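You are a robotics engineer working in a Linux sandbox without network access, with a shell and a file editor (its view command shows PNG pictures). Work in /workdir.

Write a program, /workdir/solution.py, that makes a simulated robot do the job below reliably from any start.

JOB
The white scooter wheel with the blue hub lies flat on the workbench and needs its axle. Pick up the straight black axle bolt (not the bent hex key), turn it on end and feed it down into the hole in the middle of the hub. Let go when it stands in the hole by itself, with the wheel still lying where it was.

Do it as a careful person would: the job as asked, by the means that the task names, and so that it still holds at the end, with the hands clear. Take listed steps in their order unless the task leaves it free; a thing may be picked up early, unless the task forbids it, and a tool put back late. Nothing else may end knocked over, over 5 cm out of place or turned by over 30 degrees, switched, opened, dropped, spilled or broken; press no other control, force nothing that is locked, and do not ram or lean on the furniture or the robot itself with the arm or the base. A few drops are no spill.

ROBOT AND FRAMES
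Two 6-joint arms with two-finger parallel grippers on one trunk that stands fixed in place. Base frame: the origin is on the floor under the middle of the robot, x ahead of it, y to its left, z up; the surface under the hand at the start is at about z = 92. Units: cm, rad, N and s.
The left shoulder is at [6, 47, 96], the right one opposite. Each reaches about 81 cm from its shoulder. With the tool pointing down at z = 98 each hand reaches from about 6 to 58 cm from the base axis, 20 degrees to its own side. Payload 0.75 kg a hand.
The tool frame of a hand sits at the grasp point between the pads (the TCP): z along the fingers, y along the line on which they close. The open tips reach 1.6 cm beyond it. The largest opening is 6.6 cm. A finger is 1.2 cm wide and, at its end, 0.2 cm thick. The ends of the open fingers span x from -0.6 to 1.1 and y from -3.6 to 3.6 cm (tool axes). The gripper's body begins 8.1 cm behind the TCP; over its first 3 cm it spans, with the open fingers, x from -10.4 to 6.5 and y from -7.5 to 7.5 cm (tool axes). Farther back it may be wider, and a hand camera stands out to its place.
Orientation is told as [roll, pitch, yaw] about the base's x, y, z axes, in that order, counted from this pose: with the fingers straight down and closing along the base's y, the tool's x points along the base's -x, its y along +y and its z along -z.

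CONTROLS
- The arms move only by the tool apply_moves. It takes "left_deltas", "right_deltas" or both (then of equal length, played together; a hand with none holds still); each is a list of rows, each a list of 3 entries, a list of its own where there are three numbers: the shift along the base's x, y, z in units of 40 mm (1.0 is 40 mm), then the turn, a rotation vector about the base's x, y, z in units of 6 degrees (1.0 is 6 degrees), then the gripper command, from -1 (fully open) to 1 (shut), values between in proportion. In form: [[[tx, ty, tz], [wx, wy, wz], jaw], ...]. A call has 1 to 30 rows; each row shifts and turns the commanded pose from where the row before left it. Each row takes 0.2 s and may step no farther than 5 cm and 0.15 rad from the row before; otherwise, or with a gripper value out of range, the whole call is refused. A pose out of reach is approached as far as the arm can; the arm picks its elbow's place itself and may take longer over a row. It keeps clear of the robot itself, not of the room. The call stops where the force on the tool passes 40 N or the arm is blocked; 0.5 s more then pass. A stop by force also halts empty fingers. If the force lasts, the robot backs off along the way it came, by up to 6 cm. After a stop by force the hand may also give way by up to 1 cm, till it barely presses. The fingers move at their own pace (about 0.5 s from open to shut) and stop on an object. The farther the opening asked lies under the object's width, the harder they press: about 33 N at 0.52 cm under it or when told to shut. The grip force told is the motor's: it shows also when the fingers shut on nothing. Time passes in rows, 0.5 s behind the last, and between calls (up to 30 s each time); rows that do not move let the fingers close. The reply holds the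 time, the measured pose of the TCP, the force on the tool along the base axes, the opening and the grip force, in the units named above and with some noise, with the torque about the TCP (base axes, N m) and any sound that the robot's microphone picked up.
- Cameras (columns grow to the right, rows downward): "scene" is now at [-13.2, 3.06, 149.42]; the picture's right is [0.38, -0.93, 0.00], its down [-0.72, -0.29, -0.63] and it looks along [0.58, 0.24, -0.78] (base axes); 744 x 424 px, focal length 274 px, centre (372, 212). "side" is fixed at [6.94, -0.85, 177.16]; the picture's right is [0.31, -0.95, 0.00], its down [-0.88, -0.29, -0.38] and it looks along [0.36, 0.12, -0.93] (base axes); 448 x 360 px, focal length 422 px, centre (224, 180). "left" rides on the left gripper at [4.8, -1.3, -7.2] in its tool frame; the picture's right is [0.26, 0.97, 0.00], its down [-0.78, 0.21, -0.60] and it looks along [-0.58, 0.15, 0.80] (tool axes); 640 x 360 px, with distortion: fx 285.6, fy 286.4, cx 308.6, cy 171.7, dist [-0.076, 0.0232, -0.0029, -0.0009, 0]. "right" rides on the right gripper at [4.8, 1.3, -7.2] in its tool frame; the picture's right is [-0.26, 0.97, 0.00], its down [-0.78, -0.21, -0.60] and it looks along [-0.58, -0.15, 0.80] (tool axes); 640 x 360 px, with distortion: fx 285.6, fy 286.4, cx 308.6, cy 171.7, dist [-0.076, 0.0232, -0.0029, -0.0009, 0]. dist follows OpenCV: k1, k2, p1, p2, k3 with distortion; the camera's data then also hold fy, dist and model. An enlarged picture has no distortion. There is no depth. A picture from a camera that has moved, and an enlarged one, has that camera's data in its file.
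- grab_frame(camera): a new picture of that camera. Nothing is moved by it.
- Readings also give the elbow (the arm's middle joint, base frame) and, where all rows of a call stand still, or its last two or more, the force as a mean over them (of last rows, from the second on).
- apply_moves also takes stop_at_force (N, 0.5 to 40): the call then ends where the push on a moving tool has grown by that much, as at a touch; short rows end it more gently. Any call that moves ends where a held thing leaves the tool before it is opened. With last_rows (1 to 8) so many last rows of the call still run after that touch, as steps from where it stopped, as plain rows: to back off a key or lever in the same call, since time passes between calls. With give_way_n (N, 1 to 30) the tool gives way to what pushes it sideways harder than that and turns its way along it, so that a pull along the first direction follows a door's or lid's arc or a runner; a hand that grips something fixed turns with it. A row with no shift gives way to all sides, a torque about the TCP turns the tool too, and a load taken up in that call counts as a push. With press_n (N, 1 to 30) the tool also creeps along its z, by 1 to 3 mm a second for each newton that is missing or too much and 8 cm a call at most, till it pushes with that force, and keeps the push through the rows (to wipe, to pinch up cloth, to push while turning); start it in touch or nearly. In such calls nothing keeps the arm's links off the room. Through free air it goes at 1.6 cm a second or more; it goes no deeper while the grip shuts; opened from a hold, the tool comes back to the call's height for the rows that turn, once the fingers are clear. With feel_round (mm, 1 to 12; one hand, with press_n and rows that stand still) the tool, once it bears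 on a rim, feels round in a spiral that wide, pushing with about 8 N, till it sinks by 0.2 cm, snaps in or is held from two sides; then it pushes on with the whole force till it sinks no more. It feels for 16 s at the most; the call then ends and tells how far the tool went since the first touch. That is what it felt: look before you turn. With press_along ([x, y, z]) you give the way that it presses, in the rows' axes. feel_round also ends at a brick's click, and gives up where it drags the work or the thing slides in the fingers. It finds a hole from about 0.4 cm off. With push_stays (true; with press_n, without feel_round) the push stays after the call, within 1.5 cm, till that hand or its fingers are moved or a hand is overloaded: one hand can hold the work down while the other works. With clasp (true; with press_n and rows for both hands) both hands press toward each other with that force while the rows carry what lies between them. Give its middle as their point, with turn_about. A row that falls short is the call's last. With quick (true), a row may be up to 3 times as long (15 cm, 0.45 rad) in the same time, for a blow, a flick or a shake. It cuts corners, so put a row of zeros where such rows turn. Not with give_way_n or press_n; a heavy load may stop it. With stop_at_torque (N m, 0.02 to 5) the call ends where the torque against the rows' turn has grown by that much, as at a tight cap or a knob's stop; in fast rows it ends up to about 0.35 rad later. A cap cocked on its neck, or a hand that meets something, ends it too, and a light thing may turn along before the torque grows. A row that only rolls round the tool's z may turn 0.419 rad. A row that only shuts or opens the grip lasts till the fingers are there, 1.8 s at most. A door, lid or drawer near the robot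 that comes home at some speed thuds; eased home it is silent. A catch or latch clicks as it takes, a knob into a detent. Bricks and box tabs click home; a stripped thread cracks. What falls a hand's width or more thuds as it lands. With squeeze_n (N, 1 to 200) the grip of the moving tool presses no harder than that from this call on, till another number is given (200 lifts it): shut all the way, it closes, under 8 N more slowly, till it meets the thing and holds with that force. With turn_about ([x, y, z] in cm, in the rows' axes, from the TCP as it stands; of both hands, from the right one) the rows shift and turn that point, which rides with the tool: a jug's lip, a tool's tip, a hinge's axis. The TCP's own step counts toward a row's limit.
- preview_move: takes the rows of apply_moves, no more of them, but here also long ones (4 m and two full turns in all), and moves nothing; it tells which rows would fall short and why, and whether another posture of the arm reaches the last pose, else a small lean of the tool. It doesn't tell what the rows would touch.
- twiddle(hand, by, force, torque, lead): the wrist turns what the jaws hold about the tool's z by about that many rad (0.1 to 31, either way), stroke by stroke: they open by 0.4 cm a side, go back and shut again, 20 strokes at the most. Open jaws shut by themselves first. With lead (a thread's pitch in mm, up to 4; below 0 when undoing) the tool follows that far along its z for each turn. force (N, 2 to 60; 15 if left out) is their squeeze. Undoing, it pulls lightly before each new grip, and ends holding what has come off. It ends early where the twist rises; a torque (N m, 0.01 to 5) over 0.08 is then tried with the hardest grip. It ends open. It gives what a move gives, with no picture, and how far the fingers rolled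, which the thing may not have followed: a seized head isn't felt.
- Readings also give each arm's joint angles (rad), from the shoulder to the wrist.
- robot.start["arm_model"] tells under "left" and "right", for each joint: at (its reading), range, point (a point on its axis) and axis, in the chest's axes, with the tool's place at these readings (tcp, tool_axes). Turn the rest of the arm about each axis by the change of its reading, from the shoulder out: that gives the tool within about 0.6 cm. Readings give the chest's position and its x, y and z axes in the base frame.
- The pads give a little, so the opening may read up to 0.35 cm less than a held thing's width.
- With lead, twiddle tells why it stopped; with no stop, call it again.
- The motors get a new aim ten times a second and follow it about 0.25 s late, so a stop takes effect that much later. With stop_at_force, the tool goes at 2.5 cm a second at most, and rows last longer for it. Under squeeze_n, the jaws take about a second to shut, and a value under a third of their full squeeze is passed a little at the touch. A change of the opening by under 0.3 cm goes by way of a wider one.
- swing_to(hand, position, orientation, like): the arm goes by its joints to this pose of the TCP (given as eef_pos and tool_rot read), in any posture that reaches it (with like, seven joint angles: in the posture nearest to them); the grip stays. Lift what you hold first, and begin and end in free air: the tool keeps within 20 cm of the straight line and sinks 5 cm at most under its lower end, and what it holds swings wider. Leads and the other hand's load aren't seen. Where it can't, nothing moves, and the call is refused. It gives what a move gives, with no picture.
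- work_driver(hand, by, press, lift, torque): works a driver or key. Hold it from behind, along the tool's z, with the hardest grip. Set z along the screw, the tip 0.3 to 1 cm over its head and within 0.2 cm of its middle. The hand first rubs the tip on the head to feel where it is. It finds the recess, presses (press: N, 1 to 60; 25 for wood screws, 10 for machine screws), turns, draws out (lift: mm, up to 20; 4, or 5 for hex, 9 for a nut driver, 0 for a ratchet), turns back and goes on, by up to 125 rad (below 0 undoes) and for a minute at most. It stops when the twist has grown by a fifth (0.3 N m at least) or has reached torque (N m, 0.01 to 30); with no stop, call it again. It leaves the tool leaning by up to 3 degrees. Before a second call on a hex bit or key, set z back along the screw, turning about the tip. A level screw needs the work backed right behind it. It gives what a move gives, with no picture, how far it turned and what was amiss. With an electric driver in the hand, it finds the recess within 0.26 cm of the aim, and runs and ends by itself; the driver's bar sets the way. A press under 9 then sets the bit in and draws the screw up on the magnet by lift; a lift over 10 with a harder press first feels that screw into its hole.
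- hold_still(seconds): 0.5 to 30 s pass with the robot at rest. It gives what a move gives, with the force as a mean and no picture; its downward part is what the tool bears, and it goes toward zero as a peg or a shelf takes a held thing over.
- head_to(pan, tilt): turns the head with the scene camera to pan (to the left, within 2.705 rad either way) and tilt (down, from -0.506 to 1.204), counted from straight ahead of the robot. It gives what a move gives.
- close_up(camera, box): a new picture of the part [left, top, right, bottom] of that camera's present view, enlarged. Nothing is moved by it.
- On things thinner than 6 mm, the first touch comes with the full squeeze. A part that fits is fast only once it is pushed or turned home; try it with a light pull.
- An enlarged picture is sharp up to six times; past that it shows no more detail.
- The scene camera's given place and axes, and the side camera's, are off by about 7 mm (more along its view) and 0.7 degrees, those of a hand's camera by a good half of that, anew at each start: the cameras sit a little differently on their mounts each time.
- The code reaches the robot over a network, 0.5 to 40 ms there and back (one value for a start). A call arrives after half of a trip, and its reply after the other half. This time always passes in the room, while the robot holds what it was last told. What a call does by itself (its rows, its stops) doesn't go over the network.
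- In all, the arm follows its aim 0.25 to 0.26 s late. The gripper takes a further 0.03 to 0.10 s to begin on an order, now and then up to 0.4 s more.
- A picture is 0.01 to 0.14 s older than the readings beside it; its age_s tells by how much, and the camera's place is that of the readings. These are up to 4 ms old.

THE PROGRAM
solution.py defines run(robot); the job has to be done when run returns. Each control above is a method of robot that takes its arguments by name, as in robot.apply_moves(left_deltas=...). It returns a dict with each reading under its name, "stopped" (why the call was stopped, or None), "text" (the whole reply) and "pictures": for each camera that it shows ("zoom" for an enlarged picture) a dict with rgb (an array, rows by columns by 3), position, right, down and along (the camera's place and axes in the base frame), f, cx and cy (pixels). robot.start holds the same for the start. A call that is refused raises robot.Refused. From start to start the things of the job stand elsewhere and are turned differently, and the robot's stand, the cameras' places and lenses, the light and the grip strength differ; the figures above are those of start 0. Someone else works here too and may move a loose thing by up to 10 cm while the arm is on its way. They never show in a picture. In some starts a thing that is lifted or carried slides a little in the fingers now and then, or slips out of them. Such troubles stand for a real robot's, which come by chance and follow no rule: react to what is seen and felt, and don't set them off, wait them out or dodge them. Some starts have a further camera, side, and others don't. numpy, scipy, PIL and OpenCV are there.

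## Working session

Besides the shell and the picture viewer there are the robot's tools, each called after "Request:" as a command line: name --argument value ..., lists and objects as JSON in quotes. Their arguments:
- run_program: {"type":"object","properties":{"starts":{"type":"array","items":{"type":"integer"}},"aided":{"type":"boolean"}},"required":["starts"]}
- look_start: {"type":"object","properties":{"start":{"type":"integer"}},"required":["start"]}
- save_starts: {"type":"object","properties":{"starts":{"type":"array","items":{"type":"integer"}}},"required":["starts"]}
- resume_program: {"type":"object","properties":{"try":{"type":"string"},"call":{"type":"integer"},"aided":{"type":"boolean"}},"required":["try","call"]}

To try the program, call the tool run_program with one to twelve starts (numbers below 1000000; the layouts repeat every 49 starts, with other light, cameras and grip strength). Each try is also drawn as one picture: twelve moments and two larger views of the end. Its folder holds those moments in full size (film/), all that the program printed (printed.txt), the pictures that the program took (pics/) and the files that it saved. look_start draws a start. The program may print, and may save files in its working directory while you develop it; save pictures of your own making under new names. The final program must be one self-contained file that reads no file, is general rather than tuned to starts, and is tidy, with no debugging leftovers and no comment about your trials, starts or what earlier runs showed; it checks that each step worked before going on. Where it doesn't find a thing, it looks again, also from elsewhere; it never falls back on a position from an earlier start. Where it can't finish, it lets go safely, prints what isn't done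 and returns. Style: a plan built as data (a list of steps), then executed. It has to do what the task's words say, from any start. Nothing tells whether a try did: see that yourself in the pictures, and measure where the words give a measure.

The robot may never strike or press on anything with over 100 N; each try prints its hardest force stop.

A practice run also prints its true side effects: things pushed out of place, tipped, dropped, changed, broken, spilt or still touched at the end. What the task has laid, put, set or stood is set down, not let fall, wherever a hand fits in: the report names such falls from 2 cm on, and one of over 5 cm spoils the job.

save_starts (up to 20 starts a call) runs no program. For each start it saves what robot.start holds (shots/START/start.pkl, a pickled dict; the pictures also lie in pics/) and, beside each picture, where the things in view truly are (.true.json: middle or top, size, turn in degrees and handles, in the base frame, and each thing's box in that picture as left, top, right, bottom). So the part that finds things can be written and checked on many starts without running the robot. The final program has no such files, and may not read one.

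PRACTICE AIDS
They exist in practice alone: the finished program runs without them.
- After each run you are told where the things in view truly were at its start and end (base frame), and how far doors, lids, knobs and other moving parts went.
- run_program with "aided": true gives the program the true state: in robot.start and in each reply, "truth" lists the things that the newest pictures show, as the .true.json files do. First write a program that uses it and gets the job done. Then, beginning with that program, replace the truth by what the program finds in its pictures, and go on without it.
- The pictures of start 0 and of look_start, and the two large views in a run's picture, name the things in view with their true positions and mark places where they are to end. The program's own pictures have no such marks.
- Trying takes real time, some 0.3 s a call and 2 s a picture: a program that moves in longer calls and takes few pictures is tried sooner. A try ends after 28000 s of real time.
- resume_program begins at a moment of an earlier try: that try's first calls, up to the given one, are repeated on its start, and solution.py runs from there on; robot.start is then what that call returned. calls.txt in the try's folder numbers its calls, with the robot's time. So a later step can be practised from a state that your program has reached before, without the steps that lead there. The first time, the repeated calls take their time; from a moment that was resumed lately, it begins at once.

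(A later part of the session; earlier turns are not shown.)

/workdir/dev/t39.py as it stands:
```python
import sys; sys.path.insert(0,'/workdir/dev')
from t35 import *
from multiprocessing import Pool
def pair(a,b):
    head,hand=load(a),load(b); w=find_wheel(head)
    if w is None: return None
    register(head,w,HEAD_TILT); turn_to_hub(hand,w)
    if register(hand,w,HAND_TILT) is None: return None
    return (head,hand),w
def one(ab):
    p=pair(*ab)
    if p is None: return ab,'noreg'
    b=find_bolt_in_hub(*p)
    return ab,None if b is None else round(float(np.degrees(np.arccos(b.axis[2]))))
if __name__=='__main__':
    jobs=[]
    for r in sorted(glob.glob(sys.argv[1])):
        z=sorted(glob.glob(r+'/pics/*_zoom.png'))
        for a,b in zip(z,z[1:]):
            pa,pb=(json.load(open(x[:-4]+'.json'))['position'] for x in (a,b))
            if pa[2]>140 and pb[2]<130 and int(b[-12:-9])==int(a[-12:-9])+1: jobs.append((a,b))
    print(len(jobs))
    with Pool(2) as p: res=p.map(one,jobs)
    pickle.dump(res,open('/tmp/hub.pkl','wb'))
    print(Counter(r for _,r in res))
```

```bash
cd /workdir && sed -n 420,800p solution.py
```

```text
    edges = np.concatenate([FINGER_EDGES, FINGER_EDGES * [1, -1, 1]]) @ pose.axes.T
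    share = np.linspace(0.12, 0.88, 6)[:, None, None]
    points = pose.place + ((1 - share) * edges[:, 0] + share * edges[:, 1]).reshape(-1, 3)
    outward = np.tile(edges[:, 2], (len(share), 1))
    offset, value = search(lambda x, margin: edge_contrast(view, points + x[:, None], outward, margin).mean(1),
                           np.zeros(3), 0.5, np.geomspace(0.25, 0.06, 14), 3000)
    return offset @ pose.axes, value


class BenchMap:
    """How far each place on the bench is from its edges and from things lying on it."""
    CORNER, CELL, CELLS = np.array([15.0, -55.0]), 0.5, (130, 220)

    def __init__(self, view, wheel, bolt):
        places = np.stack([*(np.indices(self.CELLS) * self.CELL + self.CORNER[:, None, None]),
                           np.full(self.CELLS, BENCH)], -1)
        pixels = view.project(places)
        in_view = np.all((pixels > 0) & (pixels < view.size - 1), -1)
        colour = np.log(np.stack([sample(view.rgb[..., c], pixels) for c in range(3)], -1) + 10)
        colour = cv2.GaussianBlur(colour, (0, 0), 0.8)
        from_wheel = np.linalg.norm(places - wheel, axis=-1)
        off = colour - np.median(colour[in_view & (from_wheel < 25)], 0)
        light = off.mean(-1)
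        bare = in_view & (np.abs(off - light[..., None]).max(-1) < 0.17)
        bare &= (light > -0.55) & (np.abs(light - ndimage.median_filter(light, 31)) < 0.25)
        if bolt is not None:
            station = np.clip((places - bolt.tip) @ bolt.axis, 0, BOLT_L)
            bare |= np.linalg.norm((places - along(bolt, station[..., None]))[..., :2], axis=-1) < 2.0
        bare = ~ndimage.binary_opening(~bare, np.ones((2, 2))) & (from_wheel > WHEEL_R)
        self.distance = ndimage.distance_transform_edt(np.pad(bare, 1))[1:-1, 1:-1] * self.CELL

    def room(self, points):
        """The least free distance round these points."""
        cells = (np.atleast_2d(points)[:, :2] - self.CORNER) / self.CELL
        return sample(self.distance, cells[:, ::-1]).min()


# --------------------------------------------------------------------- moving

Pose = namedtuple("Pose", "place axes")

PLAY = np.array([3, 36, 14, 5, 8, 3]) / 1000      # how far each joint's command turns before the joint follows
UPPER_JOINTS = np.array([0, 1, 1, 0, 0, 0], bool)
OPEN, SHUT = 6.6, 0.0


def tool_axes(azimuth, pitch, roll=0.0):
    """Fingers toward `azimuth`, `pitch` below the level, the hand's camera under them."""
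    return Rotation.from_euler("ZXY", [azimuth, roll, np.pi / 2 + pitch]).as_matrix()


def tool_angles(axes):
    azimuth, roll, tip = Rotation.from_matrix(axes).as_euler("ZXY")
    return np.array([azimuth, tip % (2 * np.pi) - np.pi / 2, roll])


def shifted(pose, shift):
    return Pose(pose.place + shift, pose.axes)


class Arm:
    """One arm: its kinematics, and moves that make up for the friction in its joints."""

    def __init__(self, robot, name):
        self.robot, self.name = robot, name
        model = robot.start["arm_model"][name]
        points = np.array(model["point"]) + robot.start["chest position"]
        tcp = np.array(model["tcp"]) + robot.start["chest position"]
        self.side = model["axis"][0][2]
        self.shoulder = points[1]
        self.upper, self.fore, self.hand = np.linalg.norm(np.diff([*points[[1, 3, 5]], tcp], axis=0), axis=1)
        upper = points[3] - points[1]
        self.crook = np.arctan2(upper @ heading(self.side * model["at"][0]), upper[2]) - model["at"][1]
        self.limits = np.delete(model["range"], 2, 0)
        self.limits[2, 0] = self.crook + 0.15      # short of a stretched elbow
        self.limits[4, 0] = 0.12                   # short of a straight wrist
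        self.read(robot.start)
        self.aim, self.slack, self.opening = self.pose, np.zeros(6), OPEN
        camera = View(robot.start["pictures"][name]).position
        self.camera = (camera - self.pose.place) @ self.pose.axes

    def read(self, reply):
        axes = Rotation.from_euler("xyz", reply[self.name + "_tool_rot"]).as_matrix() @ np.diag([-1.0, 1, -1])
        self.pose = Pose(np.array(reply[self.name + "_eef_pos"], float), axes)
        self.width = reply[self.name + "_gripper_width"]

    def forward(self, q):
        waist = turn(self.side * q[0] * UP)
        forearm = waist @ turn([0, q[1] + q[2], 0])
        axes = forearm @ Rotation.from_euler("ZYZ", [self.side * q[3], q[4], self.side * q[5]]).as_matrix()
        elbow = self.shoulder + self.upper * (waist @ turn([0, q[1] + self.crook, 0]))[:, 2]
        return Pose(elbow + self.fore * forearm[:, 2] + self.hand * axes[:, 2], axes)

    def reaches(self, point):
        return np.linalg.norm(point - self.shoulder) < self.upper + self.fore + self.hand

    def wrist(self, pose):
        return pose.place - self.hand * pose.axes[:, 2] - self.shoulder

    def joints(self, pose):
        wrist = self.wrist(pose)
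        span = np.linalg.norm(wrist)
        first, second = (np.arccos(min(1.0, (a * a + span * span - b * b) / (2 * a * span)))
                         for a, b in ((self.upper, self.fore), (self.fore, self.upper)))
        waist, slope = azimuth_of(wrist), np.arccos(wrist[2] / span)
        shoulder = slope - first - self.crook
        forearm = np.array([heading(waist, slope + second), heading(waist + np.pi / 2),
                            heading(waist, slope + second - np.pi / 2)])
        m = forearm @ pose.axes
        return np.array([self.side * waist, shoulder, slope + second - shoulder,
                         self.side * np.arctan2(m[1, 2], m[0, 2]), np.arccos(np.clip(m[2, 2], -1, 1)),
                         self.side * np.arctan2(m[2, 1], -m[2, 0])])

    def leeway(self, *poses):
        """How much the arm has to spare at the worst of these poses: 1 is plenty, under 0 too little."""
        spare = 1.0
        for pose in poses:
            q = self.joints(pose)
            reach = self.upper + self.fore - np.linalg.norm(self.wrist(pose))
            room = min(np.min(q - self.limits[:, 0]), np.min(self.limits[:, 1] - q))
            spare = min(spare, (reach - 0.4) / 6.0, (room - 0.04) / 0.35)
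        return spare

    def eased(self, pose):
        """This pose, drawn back toward the shoulder and unbent as far as the arm needs it."""
        wrist = self.wrist(pose)
        excess = np.hypot(*wrist[:2]) - np.sqrt((self.upper + self.fore - 1.6) ** 2 - wrist[2] ** 2)
        q = self.joints(shifted(pose, -max(0.0, excess) * heading(azimuth_of(wrist))))
        return self.forward(np.clip(q, *(self.limits + [0.06, -0.06]).T))

    def route(self, start, goal):
        """Joint angles along an even way between two poses, or None if the arm can't go it.
        A held bolt goes straight, so that it stays over the bench; else the wrist does."""
        end = self.joints(goal)
        if np.any(end != np.clip(end, *self.limits.T)):
            return None
        first, last = tool_angles(start.axes), tool_angles(goal.axes)
        short = wrap(last[0] - first[0])
        levers = (0.0, self.hand) if self.holds_bolt() else (self.hand,)
        for swing, lever in product((short, short - np.sign(short) * 2 * np.pi), levers):
            last[0] = first[0] + swing
            leaving, arriving = (pose.place - lever * pose.axes[:, 2] for pose in (start, goal))
            count = int(max(np.linalg.norm(goal.place - start.place) / 2.5, np.abs(last - first).max() / 0.1)) + 1
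            path = [self.joints(start)]
            for share in np.arange(1, count) / count:
                axes = tool_axes(*(first + share * (last - first)))
                place = leaving + share * (arriving - leaving) + lever * axes[:, 2]
                place[2] = start.place[2] + share * (goal.place[2] - start.place[2])
                path.append(self.joints(self.eased(Pose(place, axes))))
            path = np.array(path + [end])
            if np.abs(np.diff(path, axis=0)).max() < 0.7:
                return path[1:]
        return None

    def send(self, aims):
        """Command these poses, one after the other."""
        rows, jaw = [], float(np.clip(1 - 2 * self.opening / OPEN, -1, 1))
        for aim in aims:
            shift, twist = aim.place - self.aim.place, turn_between(self.aim.axes, aim.axes)
            count = int(max(np.linalg.norm(shift) / 4.0, np.linalg.norm(twist) / 0.14)) + 1
            rows += [[(shift / count / 4.0).tolist(), (twist / count / rad(6)).tolist(), jaw]] * count
            self.aim = aim
        for first in range(0, len(rows), 30):
            reply = self.robot.apply_moves(**{self.name + "_deltas": rows[first:first + 30]})
            self.read(reply)
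            if reply["stopped"] or "out of reach" in reply["text"]:
                self.aim, self.slack = self.pose, np.zeros(6)
                raise Setback(f"the {self.name} arm's move ended early: {reply['stopped'] or 'out of reach'}")

    def follow(self, path):
        """Go through these joint angles, leading each joint by its play and its present offset."""
        before = self.joints(self.pose)
        offset = self.joints(self.aim) - before - self.slack
        aims = []
        for q in path:
            self.slack = np.where(np.abs(q - before) > 0.002, np.sign(q - before) * PLAY / 2, self.slack)
            aims.append(self.forward(np.clip(q + offset + self.slack, *self.limits.T)))
            before = q
        self.send(aims)

    def go(self, goal, within=0.6):
        """Move to a pose and correct until the readings agree with it."""
        path = self.route(self.pose, goal)
        if path is None:
            raise Setback(f"the {self.name} arm has no way to its next pose")
        self.follow(path)
        for _ in range(4):
            miss = (goal.place - self.pose.place) * [1, 1, 0.6]
            if max(np.linalg.norm(miss), 8 * np.linalg.norm(turn_between(self.pose.axes, goal.axes))) < within:
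                break
            self.follow(path[-1:])

    def rise_to(self, height):
        if self.pose.place[2] < height - 0.8:
            self.go(self.eased(shifted(self.pose, (height - self.pose.place[2]) * UP)))

    def set_opening(self, opening):
        self.opening = opening
        self.send([self.aim] * 3)

    def holds_bolt(self):
        return self.opening == SHUT and 0.42 < self.width < 1.6

    def step_down(self, pose):
        """Sink a little toward the line under the pose. Shoulder and elbow go on or wait,
        since reversing them would jog the hand. Returns whether one of them had to take up its play."""
        here, slack = self.joints(self.pose), self.slack
        level, lower = (self.joints(Pose(np.append(pose.place[:2], self.pose.place[2] - drop), pose.axes))
                        for drop in (0.0, 0.2))
        waits = UPPER_JOINTS & ((lower - here) * (lower - level) < 0)
        self.follow([np.where(waits, here, lower)])
        return np.any(UPPER_JOINTS & (slack != self.slack))

    def touch_down(self, pose, beyond):
        """Sink until something bears the hand, to at most `beyond` cm under the pose."""
        height, light, patience = self.pose.place[2], self.aim, 4
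        for _ in range(80):
            if self.pose.place[2] <= pose.place[2] - beyond:
                return
            took_up_play = self.step_down(pose)
            patience -= 1
            if took_up_play or abs(self.pose.place[2] - height) > 0.08:
                height, light, patience = self.pose.place[2], self.aim, 3 + took_up_play
            elif patience == 0:
                self.send([light])
                return


# ------------------------------------------------------------------- planning

# flip: 0 with the hand's camera on the tip's side, pi on the head's; station: cm from the tip;
# skew: how far the closing fingers turn the bolt on the bench.
Grasp = namedtuple("Grasp", "flip pitch roll skew station")
FEEDING_GRASP = Grasp(0.0, rad(116), 0.0, 0.0, 4.5)      # leans over the head
FEEDING_PITCH = FEEDING_GRASP.pitch - np.pi / 2
FLATTEST = rad(14)                                  # any flatter, and the hand would meet the bench
FINGER_CORNERS = np.array([[-0.17, 0.0, 1.6], [0.71, 0.0, 1.6]])
PINCH = np.array([0.27, 0.0, 1.15])                 # where the bolt's axis passes between the pads
GRASP_OPENING = 2.8
# The outer faces of the fingers at that opening, and the edge of the gripper's body on its camera's side.
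HAND_OUTLINE = np.array([[x, side * y, z] for side in (-1, 1) for x, y, z in (
    (0.3, 1.6, 1.6), (-0.8, 2.3, -1.2), (1.6, 2.3, -1.2), (6.5, 2.0, -8.1), (6.5, 6.0, -8.1))])
PARK = np.array([26.0, 40.0, 116.0])
CARRY_H = BENCH + 7.0
CLEAR_H = BENCH + 11.0
HOVER_TIP = WHEEL_H + 3.5


def grasp_pose(bolt, grasp):
    """The pose with the pads beside the lying bolt and the fingertips on the bench."""
    axes = tool_axes(azimuth_of(bolt.axis) + grasp.flip + grasp.skew, grasp.pitch, grasp.roll)
    place = along(bolt, grasp.station) - axes @ PINCH
    place[2] = along(bolt, grasp.station)[2] - LYING_H - (FINGER_CORNERS @ axes[2]).min()
    return Pose(place, axes)


def look_pose(arm, bolt, grasp, higher=0.0):
    """A pose over the grasp from which the hand's camera sees the whole bolt."""
    low = grasp_pose(bolt, grasp._replace(pitch=max(grasp.pitch, rad(55))))
    middle = along(bolt, BOLT_L / 2)
    place = middle - low.axes @ [-2.2, 0.0, 5.4]
    place[2] = low.place[2] + 4.5
    back = place + low.axes @ arm.camera - middle
    return arm.eased(Pose(place + higher * back / back[2], low.axes))


def in_tool(bolt, pose):
    return Bolt((bolt.tip - pose.place) @ pose.axes, bolt.axis @ pose.axes)


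def in_base(held, pose):
    return Bolt(pose.place + pose.axes @ held.tip, pose.axes @ held.axis)


def feeding_pose(held, tip, azimuth):
    """The pose that stands the held bolt upright with its tip at `tip`."""
    axes = tool_axes(azimuth, FEEDING_PITCH)
    axes = Rotation.align_vectors([UP], [axes @ held.axis])[0].as_matrix() @ axes
    return Pose(tip - axes @ held.tip, axes)


def grasp_value(arm, bolt, grasp, bench):
    """How good a grasp is, for reach and for room round the hand; under 0 it won't do."""
    low = grasp_pose(bolt, grasp)
    value = arm.leeway(low, shifted(low, 3.0 * UP))
    if value < 0:
        return value
    outline = low.place + HAND_OUTLINE @ low.axes.T
    room = bench.room(outline[outline[:, 2] < BENCH + 3.5])
    return value * min(1.0, 0.02 + room / 1.2)


def plan_feeding(arm, wheel, head_place):
    """The best azimuth for this hand over the wheel, side-on to the head camera; and its value."""
    sample_bolt = lying_bolt(0, 0, 0)
    held = in_tool(sample_bolt, grasp_pose(sample_bolt, FEEDING_GRASP))
    options = []
    for offset in rad(np.arange(60, 116, 5)):
        azimuth = azimuth_of(wheel - head_place) + arm.side * offset
        poses = [feeding_pose(held, wheel + height * UP, azimuth) for height in (0, HOVER_TIP)]
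        options.append((arm.leeway(*poses) - 0.3 * abs(offset - rad(85)), azimuth))
    return max(options)


def regrip_pose(bolt, axes):
    """The pose with the pads beside the shaft of a bolt on end, and clear of its head."""
    station = FEEDING_GRASP.station - 1.5 * (np.arcsin(-axes[:, 2] @ bolt.axis) - FEEDING_PITCH)
    return Pose(along(bolt, station) - axes @ (PINCH - [0.0, 0.0, 0.2]), axes)


def regrip_look_pose(bolt, axes):
    """A pose before that one, from which the hand's camera sees the wheel's whole rim."""
    return shifted(regrip_pose(bolt, axes), axes @ [3.0, 0.0, -7.0])


def plan_regrip(arm, bolt, wheel, feeding_azimuth):
    """The tool's axes in which to grip a bolt that leans in the hole and feed it anew, or None."""
    tipped = Rotation.align_vectors([bolt.axis], [UP])[0].as_matrix()
    best, most = None, 0.0
    for azimuth, steeper in product(rad(np.arange(0, 360, 10)), rad([0, 8, 16, 24])):
        axes = tipped @ tool_axes(azimuth, FEEDING_PITCH + steeper)
        low = regrip_pose(bolt, axes)
        out = shifted(low, 4.0 * bolt.axis)
        fed, over = (feeding_pose(in_tool(bolt, low), wheel + h * UP, feeding_azimuth) for h in (0, HOVER_TIP))
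        leeway = arm.leeway(regrip_look_pose(bolt, axes), low, out, over, fed)
        outline = low.place + HAND_OUTLINE @ axes.T - wheel
        room = np.min(outline[:, 2] - np.where(np.hypot(*outline.T[:2]) < WHEEL_R, WHEEL_H, 1.5))
        value = min(2 * leeway, room / 0.6, 1.0) / (1 + 6 * steeper + abs(tool_angles(axes)[2]))
        if value > most and arm.route(out, over) is not None:
            best, most = axes, value
    return best


def plan_watching(arm, wheel, head_place, used):
    """A pose whose camera sees the hub between its fingers, across the head camera's line of sight,
    and if it can be, away from the poses already used."""
    hub = wheel + WHEEL_H * UP
    sight = unit(hub - head_place)
    gaze = unit(np.array([0.0, 0.0, 1.6]) - arm.camera)
    best, most = None, 0.0
    for offset, pitch, distance in product(rad(np.arange(25, 100, 5)), rad([56, 62]), range(26, 50, 2)):
        axes = tool_axes(azimuth_of(sight) + arm.side * offset, pitch)
        pose = Pose(hub - axes @ (arm.camera + distance * gaze), axes)
        hand = pose.place - np.outer([0, 10, 20], axes[:, 2]) - hub
        if np.linalg.norm(np.cross(hand, sight), axis=1).min() < 13 or arm.leeway(pose) < 0.3:
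            continue
        value = abs(np.sin(azimuth_of(axes @ gaze) - azimuth_of(sight))) / np.sqrt(distance)
        value /= 1 + sum(np.linalg.norm(pose.place - old.place) < 3.5 for old in used)
        if value > most:
            best, most = pose, value
    return best


def plan_relay(arms, feeder, bolt, bench, failed):
    """An arm, a grasp, and a pose in which to lay the bolt down so that the feeding arm can grip it well."""
    middle = along(bolt, BOLT_L / 2)
    spots = []
    for x, y in product(np.arange(30.0, 60, 3), np.arange(-30.0, 40, 3)):
        if bench.room([x, y]) > 7.5:
            for azimuth in rad(np.arange(0, 360, 20)):
                spot = lying_bolt(x, y, azimuth)
                value = grasp_value(feeder, spot, FEEDING_GRASP, bench)
                swing = abs(wrap(azimuth - azimuth_of(bolt.axis)))
                effort = 0.02 * np.hypot(x - middle[0], y - middle[1]) + 0.15 * swing
                if value > 0.3:
                    spots.append((value - effort, spot))
    spots.sort(key=lambda entry: -entry[0])

    grasps = []
    for arm, flip, pitch, roll, skew in product(arms, (0, np.pi), rad([42, 55, 65, 77, 90, 103, 116]),
                                                rad([0, -10, 10]), rad([0, -20, 20, -40, 40])):
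        grasp = Grasp(flip, pitch, roll, skew, 3.7)
        value = grasp_value(arm, bolt, grasp, bench)
        if value > 0 and (arm, grasp) not in failed:
            awkward = 0.4 * abs(pitch - np.pi / 2) + 3 * abs(roll) + 0.8 * abs(skew)
            grasps.append((np.sqrt(value) - awkward, arm, grasp))
    grasps.sort(key=lambda entry: -entry[0])

    best, most = None, -np.inf
    for (grasp_worth, arm, grasp), (spot_worth, spot) in product(grasps, spots):
        if grasp_worth + spot_worth <= most:
```

```bash
cd /workdir && sed -n 800,1155p solution.py
```

```text
        if grasp_worth + spot_worth <= most:
            continue
        square = grasp._replace(skew=0.0)
        value = grasp_value(arm, spot, square, bench)
        worth = grasp_worth + spot_worth - 5 * max(0.0, 0.4 - value)
        if value > 0.1 and worth > most and \
                arm.route(look_pose(arm, bolt, grasp), look_pose(arm, spot, square)) is not None:
            best, most = (arm, grasp, grasp_pose(spot, square)), worth
    return best


# -------------------------------------------------------------------- the job

Step = namedtuple("Step", "action arguments")
ATTEMPTS = 10
WORK_AREA = 52.0                             # how far from the wheel the bolt is looked for
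HEAD_TILT, HAND_TILT = rad(0.7), rad(6)      # how far the cameras' given axes may be off
HEAD_POSES = ((0.0, 0.78), (0.35, 0.85), (-0.35, 0.85))


class Job:
    """What is known of the bench, the steps, and the plans that are made of them."""

    def __init__(self, robot):
        self.robot = robot
        self.arms = [Arm(robot, "left"), Arm(robot, "right")]
        self.frames = {}
        self.fingers = {arm: find_fingers(View(robot.start["pictures"][arm.name]), arm.pose) for arm in self.arms}
        self.wheel = self.bolt = self.bench = None
        self.held = None            # the bolt in the axes of the hand that holds it
        self.gripped_at = None      # that hand's pose as it shut
        self.posts = []             # the poses from which a hand has looked at the wheel
        self.picks = []             # (arm, grasp, bolt) of each attempt to pick it up

    # Looking and checking.

    def frame(self, camera):
        self.frames[camera] = View(self.robot.grab_frame(camera=camera)["pictures"][camera])
        return self.frames[camera]

    def hand_view(self, arm):
        """A picture from the open hand, its camera's place corrected by the clearest sight of the fingers so far."""
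        view = self.frame(arm.name)
        self.fingers[arm] = max(self.fingers[arm], find_fingers(view, arm.pose), key=lambda sight: sight[1])
        view.position = view.position - arm.pose.axes @ self.fingers[arm][0]
        return view

    def close_up(self, camera, point, radius):
        frame = self.frames[camera]
        half = np.minimum(radius * frame.scale_at(point) * frame.size / frame.size[1], frame.size / 2)
        middle = np.clip(frame.project(point), half, frame.size - half)
        box = [int(round(v)) for v in (*(middle - half), *(middle + half))]
        return View(self.robot.close_up(camera=camera, box=box)["pictures"]["zoom"])

    def in_work_area(self, point):
        return np.linalg.norm(point - self.wheel) < WORK_AREA and any(arm.reaches(point) for arm in self.arms)

    def find_lying_bolt(self, overview, closer):
        """The bolt among the dark streaks of a view; closer(point) gives the view that decides."""
        streaks = [fit_lying_bolt(overview, bar) for bar in dark_bars(overview)
                   if self.in_work_area(along(bar, BOLT_L / 2)) and not overlaps_wheel(overview, bar, self.wheel)]
        for guess, _ in sorted(streaks, key=lambda entry: -entry[1])[:5]:
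            view = closer(along(guess, BOLT_L / 2))
            bolt, value = fit_lying_bolt(view, guess)
            if value > 0.42 and has_bolt_shape(view, bolt) and has_free_ends(view, bolt):
                return bolt
        return None

    def look_with_head(self, pan, tilt):
        self.robot.head_to(pan=pan, tilt=tilt)
        frame = self.frame("scene")
        overview = self.close_up("scene", frame.on_level(frame.centre, BENCH), 28.0)
        wheel = find_wheel(overview)
        if wheel is not None:
            self.wheel = wheel
            self.bolt = self.find_lying_bolt(overview, lambda point: self.close_up("scene", point, 7.0))

    def look_with_hand(self, arm):
        post = plan_watching(arm, self.wheel, self.frames["scene"].position, self.posts)
        if post is not None:
            self.watch(arm, post)
            views, wide = self.views_of_wheel(arm), self.frames[arm.name]
            self.bolt = find_bolt_in_hub(views, self.wheel) or find_fallen_bolt(views, self.wheel)
            if self.bolt is None:
                turn_to_hub(wide, self.wheel)
                register(wide, self.wheel, HAND_TILT)
                self.bolt = self.find_lying_bolt(wide, lambda point: wide)
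            self.park(arm)

    def views_of_wheel(self, watcher):
        """Close views from the head and the watching hand, both registered on the wheel's rim."""
        head, hand = (self.close_up(camera, self.wheel + 4.5 * UP, 8.5) for camera in ("scene", watcher.name))
        seen = register(head, self.wheel, HEAD_TILT)
        if seen is None or np.linalg.norm(seen - self.wheel) > 1.5:
            raise Setback("the wheel is not where it was")
        turn_to_hub(hand, self.wheel)
        if register(hand, self.wheel, HAND_TILT) is None:
            raise Setback("the watching hand does not see the wheel")
        return head, hand

    def measure_held(self, arm, watcher, doubt, lean_doubt):
        """See where the bolt stands over the wheel, and so how it sits in the hand."""
        self.check_held(arm)
        views = self.views_of_wheel(watcher)
        guess = in_base(self.held, arm.pose)
        for doubts in ((doubt, lean_doubt), (1.5, 0.3)):
            bolt, values = fit_bolt(views, guess, *doubts, HUB_TOP)
            if values.min() > 0.25:
                self.held = in_tool(bolt, arm.pose)
                return bolt
        raise Setback("the bolt is not to be seen in the hand")

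    def is_lined_up(self, bolt, offset, lean):
        return np.linalg.norm((bolt.tip - self.wheel)[:2]) < offset and bolt.axis[2] > np.cos(lean)

    def check_held(self, arm):
        if not arm.holds_bolt():
            raise Setback("the bolt is not between the fingers")

    # Steps.

    def survey(self):
        """Find the wheel and the bolt: with the head camera, and failing that with the hands'."""
        self.wheel = self.bolt = None
        for pan, tilt in HEAD_POSES:
            if self.bolt is None:
                self.look_with_head(pan, tilt)
        if self.wheel is None:
            raise Setback("the wheel is not to be seen")
        for arm in self.arms:
            if self.bolt is None:
                self.look_with_hand(arm)
        self.bench = BenchMap(self.frames["scene"], self.wheel, self.bolt)

    def park(self, arm):
        goal = Pose(PARK * [1, -arm.side, 1], tool_axes(0.0, np.pi / 2))
        if arm.opening == SHUT:
            arm.set_opening(GRASP_OPENING)
        if np.linalg.norm(arm.pose.place - goal.place) > 3:
            arm.rise_to(CLEAR_H)
            arm.opening = OPEN
            arm.go(goal, within=3.0)

    def aim_at_bolt(self, arm, grasp):
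        """Bring the hand over the bolt, and find it anew with the hand's camera."""
        surveyed = self.bolt
        for higher, height_doubt in [(3.5, 0.3)] + 3 * [(0.0, 0.8)]:
            expected = self.bolt
            arm.go(look_pose(arm, expected, grasp, higher))
            self.bolt, value = fit_lying_bolt(self.hand_view(arm), expected, 1.4, height_doubt)
            moved = np.linalg.norm(self.bolt.tip - surveyed.tip) > 5.5 or self.bolt.axis @ surveyed.axis < 0.9
            if moved or value < 0.38:
                break
            if not higher and np.linalg.norm(self.bolt.tip - expected.tip) < 1.2:
                return
        raise Setback("the bolt is not where it was")

    def grip(self, arm, grasp):
        low = grasp_pose(self.bolt, grasp)
        arm.set_opening(GRASP_OPENING)
        arm.go(shifted(low, 2.4 * UP), within=0.25)
        arm.go(shifted(low, 1.2 * UP), within=0.2)
        arm.touch_down(low, beyond=0.7)
        arm.set_opening(SHUT)
        self.held, self.gripped_at = in_tool(self.bolt, low), arm.pose
        self.check_held(arm)
        arm.rise_to(CARRY_H)
        self.check_held(arm)

    def pick_up(self, arm, grasp):
        self.picks.append((arm, grasp, self.bolt))
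        self.aim_at_bolt(arm, grasp)
        self.grip(arm, grasp)

    def draw_out(self, arm, axes):
        """Grip the bolt that leans in the hole, and draw it out along its length."""
        bolt = self.bolt
        arm.go(arm.eased(shifted(regrip_look_pose(bolt, axes), 4.0 * UP)))
        for _ in range(2):
            arm.go(arm.eased(regrip_look_pose(bolt, axes)))
            view = self.hand_view(arm)
            camera_as_read = Pose(view.position, view.axes.T)
            turn_to_hub(view, self.wheel)
            if register(view, self.wheel, HAND_TILT) is None:
                raise Setback("the hand does not see the wheel")
            bolt = in_base(in_tool(self.bolt, Pose(view.position, view.axes.T)), camera_as_read)
        low = regrip_pose(bolt, axes)
        arm.set_opening(GRASP_OPENING)
        arm.go(shifted(low, -2.5 * axes[:, 2]), within=0.3)
        arm.go(low, within=0.2)
        arm.set_opening(SHUT)
        self.held = in_tool(bolt, low)
        self.check_held(arm)
        arm.go(shifted(arm.pose, 3.0 * bolt.axis + UP))
        self.check_held(arm)

    def lay_down(self, arm, pose):
        low = Pose(np.append(pose.place[:2], self.gripped_at.place[2]), pose.axes)
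        arm.go(arm.eased(shifted(low, 5.0 * UP)))
        self.check_held(arm)
        arm.go(shifted(low, 1.2 * UP), within=0.3)
        self.set_down(arm)

    def set_down(self, arm):
        """Sink until the bench bears the hand or the bolt, and open."""
        arm.touch_down(Pose(np.append(arm.pose.place[:2], BENCH), arm.pose.axes), beyond=0.0)
        arm.set_opening(GRASP_OPENING)

    def put_back(self, arm):
        arm.rise_to(CLEAR_H)
        arm.go(arm.eased(Pose(np.append(self.gripped_at.place[:2], CLEAR_H), self.gripped_at.axes)))
        self.lay_down(arm, self.gripped_at)

    def find_bolt_again(self, arm):
        self.survey()
        if self.bolt is None or grasp_value(arm, self.bolt, FEEDING_GRASP, self.bench) <= 0:
            raise Setback("the bolt does not lie where it was laid")

    def turn_on_end(self, arm, azimuth):
        arm.go(feeding_pose(self.held, self.wheel + HOVER_TIP * UP, azimuth))
        self.check_held(arm)

    def watch(self, watcher, pose):
        self.posts.append(pose)
        watcher.go(pose, within=1.0)
        self.frame(watcher.name)

    def line_up(self, arm, watcher, azimuth):
        """Bring the bolt upright, its tip just over the middle of the hole."""
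        self.measure_held(arm, watcher, 1.2, 0.12)
        for _ in range(6):
            goal = feeding_pose(self.held, self.wheel + (WHEEL_H + 0.9) * UP, azimuth)
            if tool_angles(goal.axes)[1] < FLATTEST:
                raise Setback("the bolt has turned too far in the fingers")
            arm.go(goal, within=0.12)
            if self.is_lined_up(self.measure_held(arm, watcher, 0.3, 0.04), 0.25, rad(2)):
                return
        raise Setback("the bolt won't come upright over the hole")

    def feed(self, arm, watcher, azimuth):
        """Lower the bolt through the hub until its tip is at the bench."""
        for _ in range(4):
            arm.touch_down(feeding_pose(self.held, self.wheel + 0.15 * UP, azimuth), beyond=0.0)
            bolt = self.measure_held(arm, watcher, 0.3, 0.03)
            if not self.is_lined_up(bolt, 0.45, rad(5)):
                self.line_up(arm, watcher, azimuth)
            elif bolt.tip[2] < BENCH + 0.4:
                return
        raise Setback("the bolt won't go down into the hole")

    def let_go(self, arm):
        arm.set_opening(1.6)
        arm.set_opening(4.0)
        back = -heading(tool_angles(arm.pose.axes)[0])
        arm.go(shifted(arm.pose, 2.0 * back + 2.0 * UP))
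        arm.go(shifted(arm.pose, 4.0 * back + 5.0 * UP))

    def check_standing(self, watcher):
        bolt = find_bolt_in_hub(self.views_of_wheel(watcher), self.wheel)
        if bolt is None:
            raise Setback("the bolt is not in the hole")
        if not is_upright(bolt):
            raise Setback("the bolt leans in the hole")

    # Plans.

    def plan_clearing(self):
        """The steps that empty the hands and take them out of the view."""
        steps = []
        for arm in sorted(self.arms, key=Arm.holds_bolt):
            if arm.holds_bolt():
                steps.append(Step(self.put_back, (arm,)))
            steps.append(Step(self.park, (arm,)))
        return steps

    def plan_giving_up(self):
        return ([Step(self.set_down, (arm,)) for arm in self.arms if arm.holds_bolt()]
                + [Step(self.park, (arm,)) for arm in self.arms])

    def failed_grasps(self):
        """Each (arm, grasp) that has been tried twice on the bolt where it now lies."""
        counts = Counter((arm, grasp) for arm, grasp, bolt in self.picks
                         if np.linalg.norm(bolt.tip - self.bolt.tip) < 2.5)
        return {pick for pick, count in counts.items() if count >= 2}

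    def can_grip_to_feed(self, arm):
        """Whether the bolt lies, or leans in the hole, a good way round for this arm."""
        if self.bolt is None:
            return False
        if is_on_end(self.bolt):
            return self.bolt.axis[:2] @ (self.wheel - arm.shoulder)[:2] > 0
        return ((arm, FEEDING_GRASP) not in self.failed_grasps()
                and grasp_value(arm, self.bolt, FEEDING_GRASP, self.bench) > 0.55)

    def plan_fetching(self, feeder, azimuth):
        """The steps that put the bolt into the feeding hand; none if there is no way."""
        if is_on_end(self.bolt):
            axes = plan_regrip(feeder, self.bolt, self.wheel, azimuth)
            return [] if axes is None else [Step(self.draw_out, (feeder, axes))]
        picking = [Step(self.pick_up, (feeder, FEEDING_GRASP))]
        if self.can_grip_to_feed(feeder):
            return picking
        relay = plan_relay(self.arms, feeder, self.bolt, self.bench, self.failed_grasps())
        if relay is None:
            return []
        arm, grasp, pose = relay
        return [Step(self.pick_up, (arm, grasp)),
                Step(self.lay_down, (arm, pose)),
                Step(self.park, (arm,)),
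                Step(self.find_bolt_again, (feeder,))] + picking

    def plan_job(self):
        """The steps from the bench as it has just been surveyed to the finished job."""
        head = self.frames["scene"].position
        options = []
        for feeder, watcher in (self.arms, self.arms[::-1]):
            value, azimuth = plan_feeding(feeder, self.wheel, head)
            post = plan_watching(watcher, self.wheel, head, self.posts)
            if value > 0 and post is not None:
                options.append((value + 0.8 * self.can_grip_to_feed(feeder), feeder, watcher, azimuth, post))
        for _, feeder, watcher, azimuth, post in sorted(options, key=lambda option: -option[0]):
            ending = [Step(self.check_standing, (watcher,)),
                      Step(self.park, (watcher,))]
            if self.bolt is None or is_upright(self.bolt):
                return [Step(self.watch, (watcher, post))] + ending
            fetching = self.plan_fetching(feeder, azimuth)
            if fetching:
                return fetching + [Step(self.turn_on_end, (feeder, azimuth)),
                                   Step(self.watch, (watcher, post)),
                                   Step(self.line_up, (feeder, watcher, azimuth)),
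                                   Step(self.feed, (feeder, watcher, azimuth)),
                                   Step(self.let_go, (feeder,)),
                                   Step(self.park, (feeder,))] + ending
        raise Setback("neither arm can bring the bolt to the wheel")


def execute(plan):
    for step in plan:
        step.action(*step.arguments)


def run(robot):
    job = Job(robot)
    for _ in range(ATTEMPTS):
        try:
            execute(job.plan_clearing() + [Step(job.survey, ())])
            execute(job.plan_job())
        except (Setback, robot.Refused) as trouble:
            print(f"Setback: {trouble}.")
        else:
            print("Done: the bolt stands in the hub by itself.")
            return
    for make_plan in (job.plan_clearing, job.plan_giving_up):
        with suppress(Setback, robot.Refused):
            execute(make_plan())
    print("Not done: the bolt has not been stood upright in the hub.")
```

```bash
cd /workdir && ls runs/038_start245 runs/038_start250; cat runs/038_start245/printed.txt; echo; cat runs/038_start250/printed.txt; cat dev/t33.py
```

```text
runs/038_start245:
calls.txt
film
film.png
pics
printed.txt
solution.py

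runs/038_start250:
calls.txt
film
film.png
pics
printed.txt
solution.py
Setback: the bolt is not between the fingers.
Done: the bolt stands in the hub by itself.

Setback: the bolt is not between the fingers.
Done: the bolt stands in the hub by itself.
import sys, json, glob, os
sys.path.insert(0,'/workdir')
import numpy as np
from PIL import Image
import importlib.util
spec=importlib.util.spec_from_file_location('S','/tmp/final_v2.py'); S=importlib.util.module_from_spec(spec); spec.loader.exec_module(S)
from multiprocessing import Pool
def load(p):
    d=json.load(open(p[:-4]+'.json')); d['rgb']=np.array(Image.open(p).convert('RGB')); return S.View(d)
def pair(a,b):
    head,hand=load(a),load(b)
    w=S.find_wheel(head)
    if w is None: return None
    S.register(head,w,S.HEAD_TILT); S.turn_to_hub(hand,w)
    if S.register(hand,w,S.HAND_TILT) is None: return None
    bolt,v=S.fit_bolt((head,hand),S.Bolt(w,S.UP),0.5,0.35,S.HUB_TOP)
    return bolt.tip-w, np.degrees(np.arccos(bolt.axis[2])), np.degrees(S.azimuth_of(bolt.axis)), v
def one(r):
    z=sorted(glob.glob(r+'/pics/*_zoom.png'))
    try: return r, pair(*z[-4:-2]), pair(*z[-2:])
    except Exception as e: return r, None, None
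if __name__=='__main__':
    np.set_printoptions(suppress=True,precision=2)
    rs=sorted(glob.glob('runs/02[89]_*')+glob.glob('runs/03[01]_*'))
    with Pool(4) as p:
        for r,a,b in p.imap(one,rs):
            f=lambda a:'tip %s lean %4.1f az %5.0f %s'%a if a else 'none'
            print(r[5:],f(a),' || ',f(b))
```

View /workdir/runs/038_start245/film.png

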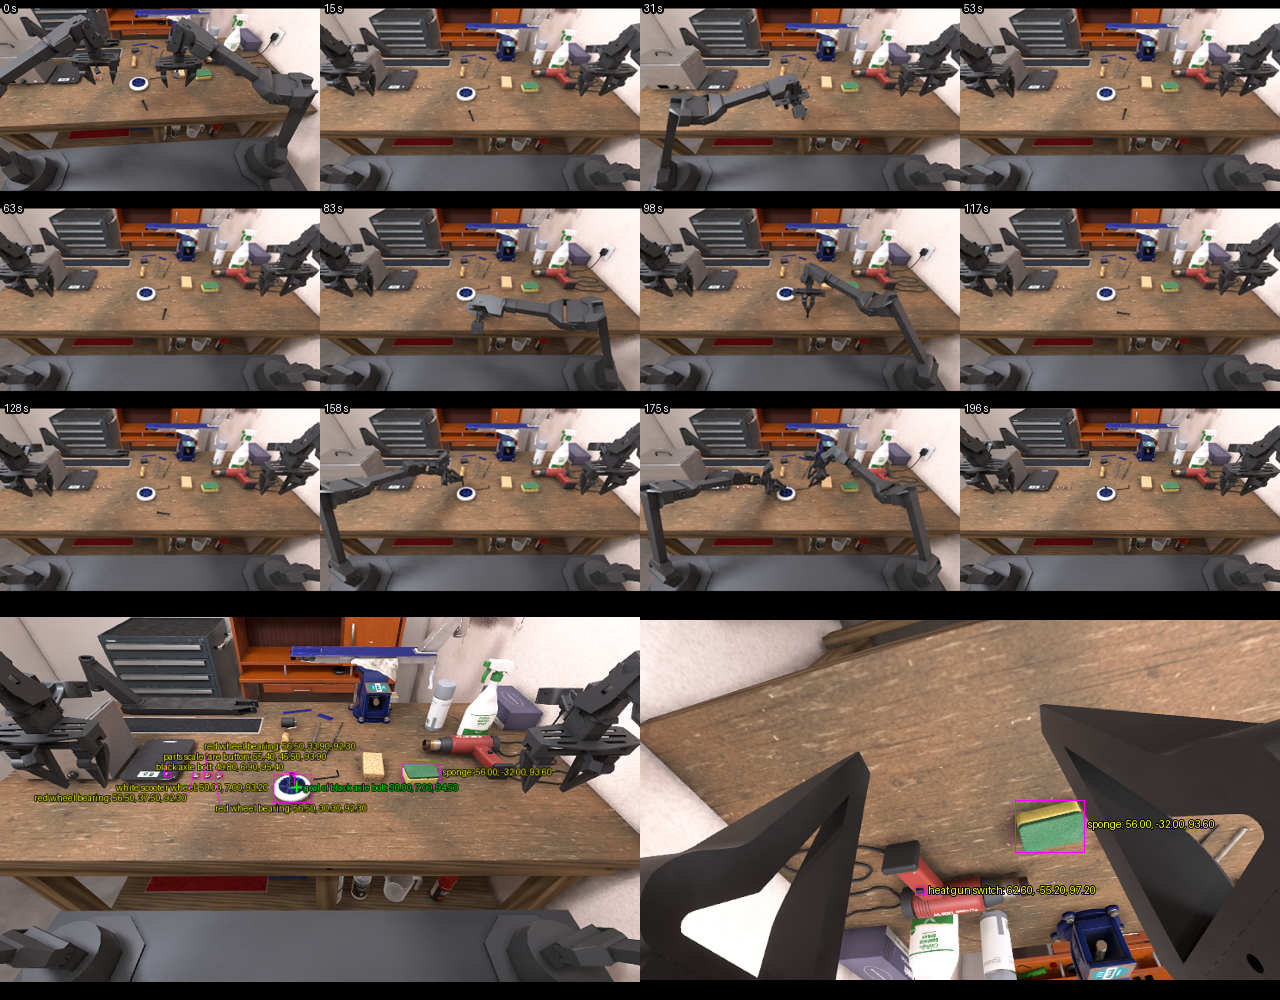

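```bash
cd /workdir && sed -e "s#/tmp/final_v2.py#/tmp/final_v3.py#" -e "s#rs=sorted(.*#rs=sorted(sum((glob.glob('runs/'+a+'_*') for a in sys.argv[1:]),[]))#" dev/t33.py > dev/t40.py && python dev/t40.py 038; for s in 245 250; do echo == $s; grep -n -i "gripper\|width\|left the\|slip" runs/038_start$s/calls.txt | head -5; head -60 runs/038_start$s/calls.txt | cut -c1-160; done
```

```text
038_start244 tip [-0.23  0.03 -0.08] lean  4.8 az    19 [0.46 0.43]  ||  tip [-0.1   0.03 -0.04] lean  0.6 az    76 [0.69 0.71]
038_start245 tip [-0.23 -0.26  0.03] lean  3.4 az    35 [0.45 0.45]  ||  tip [-0.12 -0.2  -0.05] lean  0.5 az    99 [0.69 0.69]
038_start246 tip [-0.17 -0.07 -0.08] lean  1.4 az    28 [0.47 0.44]  ||  tip [-0.09 -0.07 -0.08] lean  0.4 az   102 [0.68 0.71]
038_start247 tip [-0.14 -0.05  0.04] lean  2.0 az    24 [0.49 0.43]  ||  tip [-0.09  0.01 -0.06] lean  0.5 az    78 [0.63 0.7 ]
038_start248 tip [-0.23 -0.1  -0.14] lean  2.4 az    80 [0.49 0.45]  ||  tip [-0.32 -0.06 -0.08] lean  0.7 az    49 [0.72 0.69]
038_start249 tip [0.25 0.05 0.03] lean  0.6 az     9 [0.46 0.41]  ||  tip [ 0.32  0.04 -0.04] lean  0.3 az   148 [0.69 0.68]
038_start250 tip [-0.02 -0.04  0.  ] lean  1.7 az     6 [0.45 0.47]  ||  tip [-0.01  0.   -0.06] lean  0.5 az    69 [0.7 0.7]
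038_start251 tip [-0.   -0.16 -0.07] lean  0.5 az    62 [0.47 0.49]  ||  tip [ 0.   -0.16 -0.07] lean  0.3 az   129 [0.69 0.7 ]
038_start252 tip [0.   0.09 0.25] lean  3.7 az  -162 [0.49 0.31]  ||  tip [-0.16 -0.07 -0.07] lean  0.8 az    49 [0.69 0.69]
038_start253 tip [-0.21 -0.12 -0.08] lean  2.3 az     9 [0.46 0.46]  ||  tip [-0.13 -0.19 -0.04] lean  0.8 az    95 [0.7  0.68]
038_start254 tip [ 0.23  0.12 -0.01] lean  4.9 az  -156 [0.42 0.42]  ||  tip [ 0.02 -0.04 -0.03] lean  0.3 az    60 [0.67 0.68]
038_start255 tip [-0.17 -0.15 -0.4 ] lean  4.0 az    53 [0.45 0.43]  ||  tip [-0.03 -0.01 -0.08] lean  0.6 az    98 [0.68 0.69]
== 245
1 3.0 s apply_moves
2 6.2 s apply_moves
3 7.3 s head_to
4 7.3 s grab_frame
5 7.4 s close_up
6 15.4 s close_up
7 25.7 s apply_moves
8 26.5 s apply_moves
9 26.5 s grab_frame
10 28.7 s apply_moves
11 28.7 s grab_frame
12 31.2 s apply_moves
13 32.2 s apply_moves
14 32.9 s apply_moves
15 33.7 s apply_moves
16 34.4 s apply_moves
17 35.1 s apply_moves
18 35.9 s apply_moves
19 36.6 s apply_moves
20 37.4 s apply_moves
21 38.1 s apply_moves
22 38.9 s apply_moves
23 39.6 s apply_moves
24 40.4 s apply_moves
25 41.1 s apply_moves
26 42.5 s apply_moves
27 44.6 s apply_moves
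28 46.3 s apply_moves
29 52.7 s apply_moves
30 53.7 s head_to
31 53.8 s grab_frame
32 53.9 s close_up
33 62.6 s close_up
34 72.6 s apply_moves
35 73.5 s apply_moves
36 73.5 s grab_frame
37 75.4 s apply_moves
38 75.5 s grab_frame
39 77.8 s apply_moves
40 78.9 s apply_moves
41 79.7 s apply_moves
42 80.4 s apply_moves
43 81.2 s apply_moves
44 81.9 s apply_moves
45 82.7 s apply_moves
46 83.4 s apply_moves
47 84.2 s apply_moves
48 84.9 s apply_moves
49 85.7 s apply_moves
50 86.4 s apply_moves
51 87.1 s apply_moves
52 87.9 s apply_moves
53 89.4 s apply_moves
54 90.8 s apply_moves
55 97.6 s apply_moves
56 101.6 s apply_moves
57 102.3 s apply_moves
58 103.3 s apply_moves
59 104.0 s apply_moves
60 104.8 s apply_moves
== 250
1 3.5 s apply_moves
2 6.5 s apply_moves
3 7.8 s head_to
4 7.8 s grab_frame
5 7.9 s close_up
6 16.8 s close_up
7 23.5 s apply_moves
8 24.3 s apply_moves
9 24.3 s grab_frame
10 26.2 s apply_moves
11 26.2 s grab_frame
12 28.6 s apply_moves
13 29.5 s apply_moves
14 30.4 s apply_moves
15 31.1 s apply_moves
16 31.9 s apply_moves
17 32.6 s apply_moves
18 33.3 s apply_moves
19 34.2 s apply_moves
20 34.9 s apply_moves
21 35.6 s apply_moves
22 36.4 s apply_moves
23 37.1 s apply_moves
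24 37.8 s apply_moves
25 39.1 s apply_moves
26 40.5 s apply_moves
27 42.0 s apply_moves
28 45.9 s apply_moves
29 47.0 s head_to
30 47.0 s grab_frame
31 47.1 s close_up
32 55.4 s close_up
33 62.2 s apply_moves
34 62.9 s apply_moves
35 63.0 s grab_frame
36 64.9 s apply_moves
37 64.9 s grab_frame
38 67.2 s apply_moves
39 68.2 s apply_moves
40 68.9 s apply_moves
41 69.7 s apply_moves
42 70.4 s apply_moves
43 71.1 s apply_moves
44 71.8 s apply_moves
45 72.6 s apply_moves
46 73.3 s apply_moves
47 74.0 s apply_moves
48 74.7 s apply_moves
49 75.5 s apply_moves
50 76.2 s apply_moves
51 76.9 s apply_moves
52 78.3 s apply_moves
53 79.4 s apply_moves
54 81.3 s apply_moves
55 82.3 s apply_moves
56 83.0 s apply_moves
57 83.7 s apply_moves
58 84.5 s apply_moves
59 85.3 s apply_moves
60 86.0 s apply_moves
```

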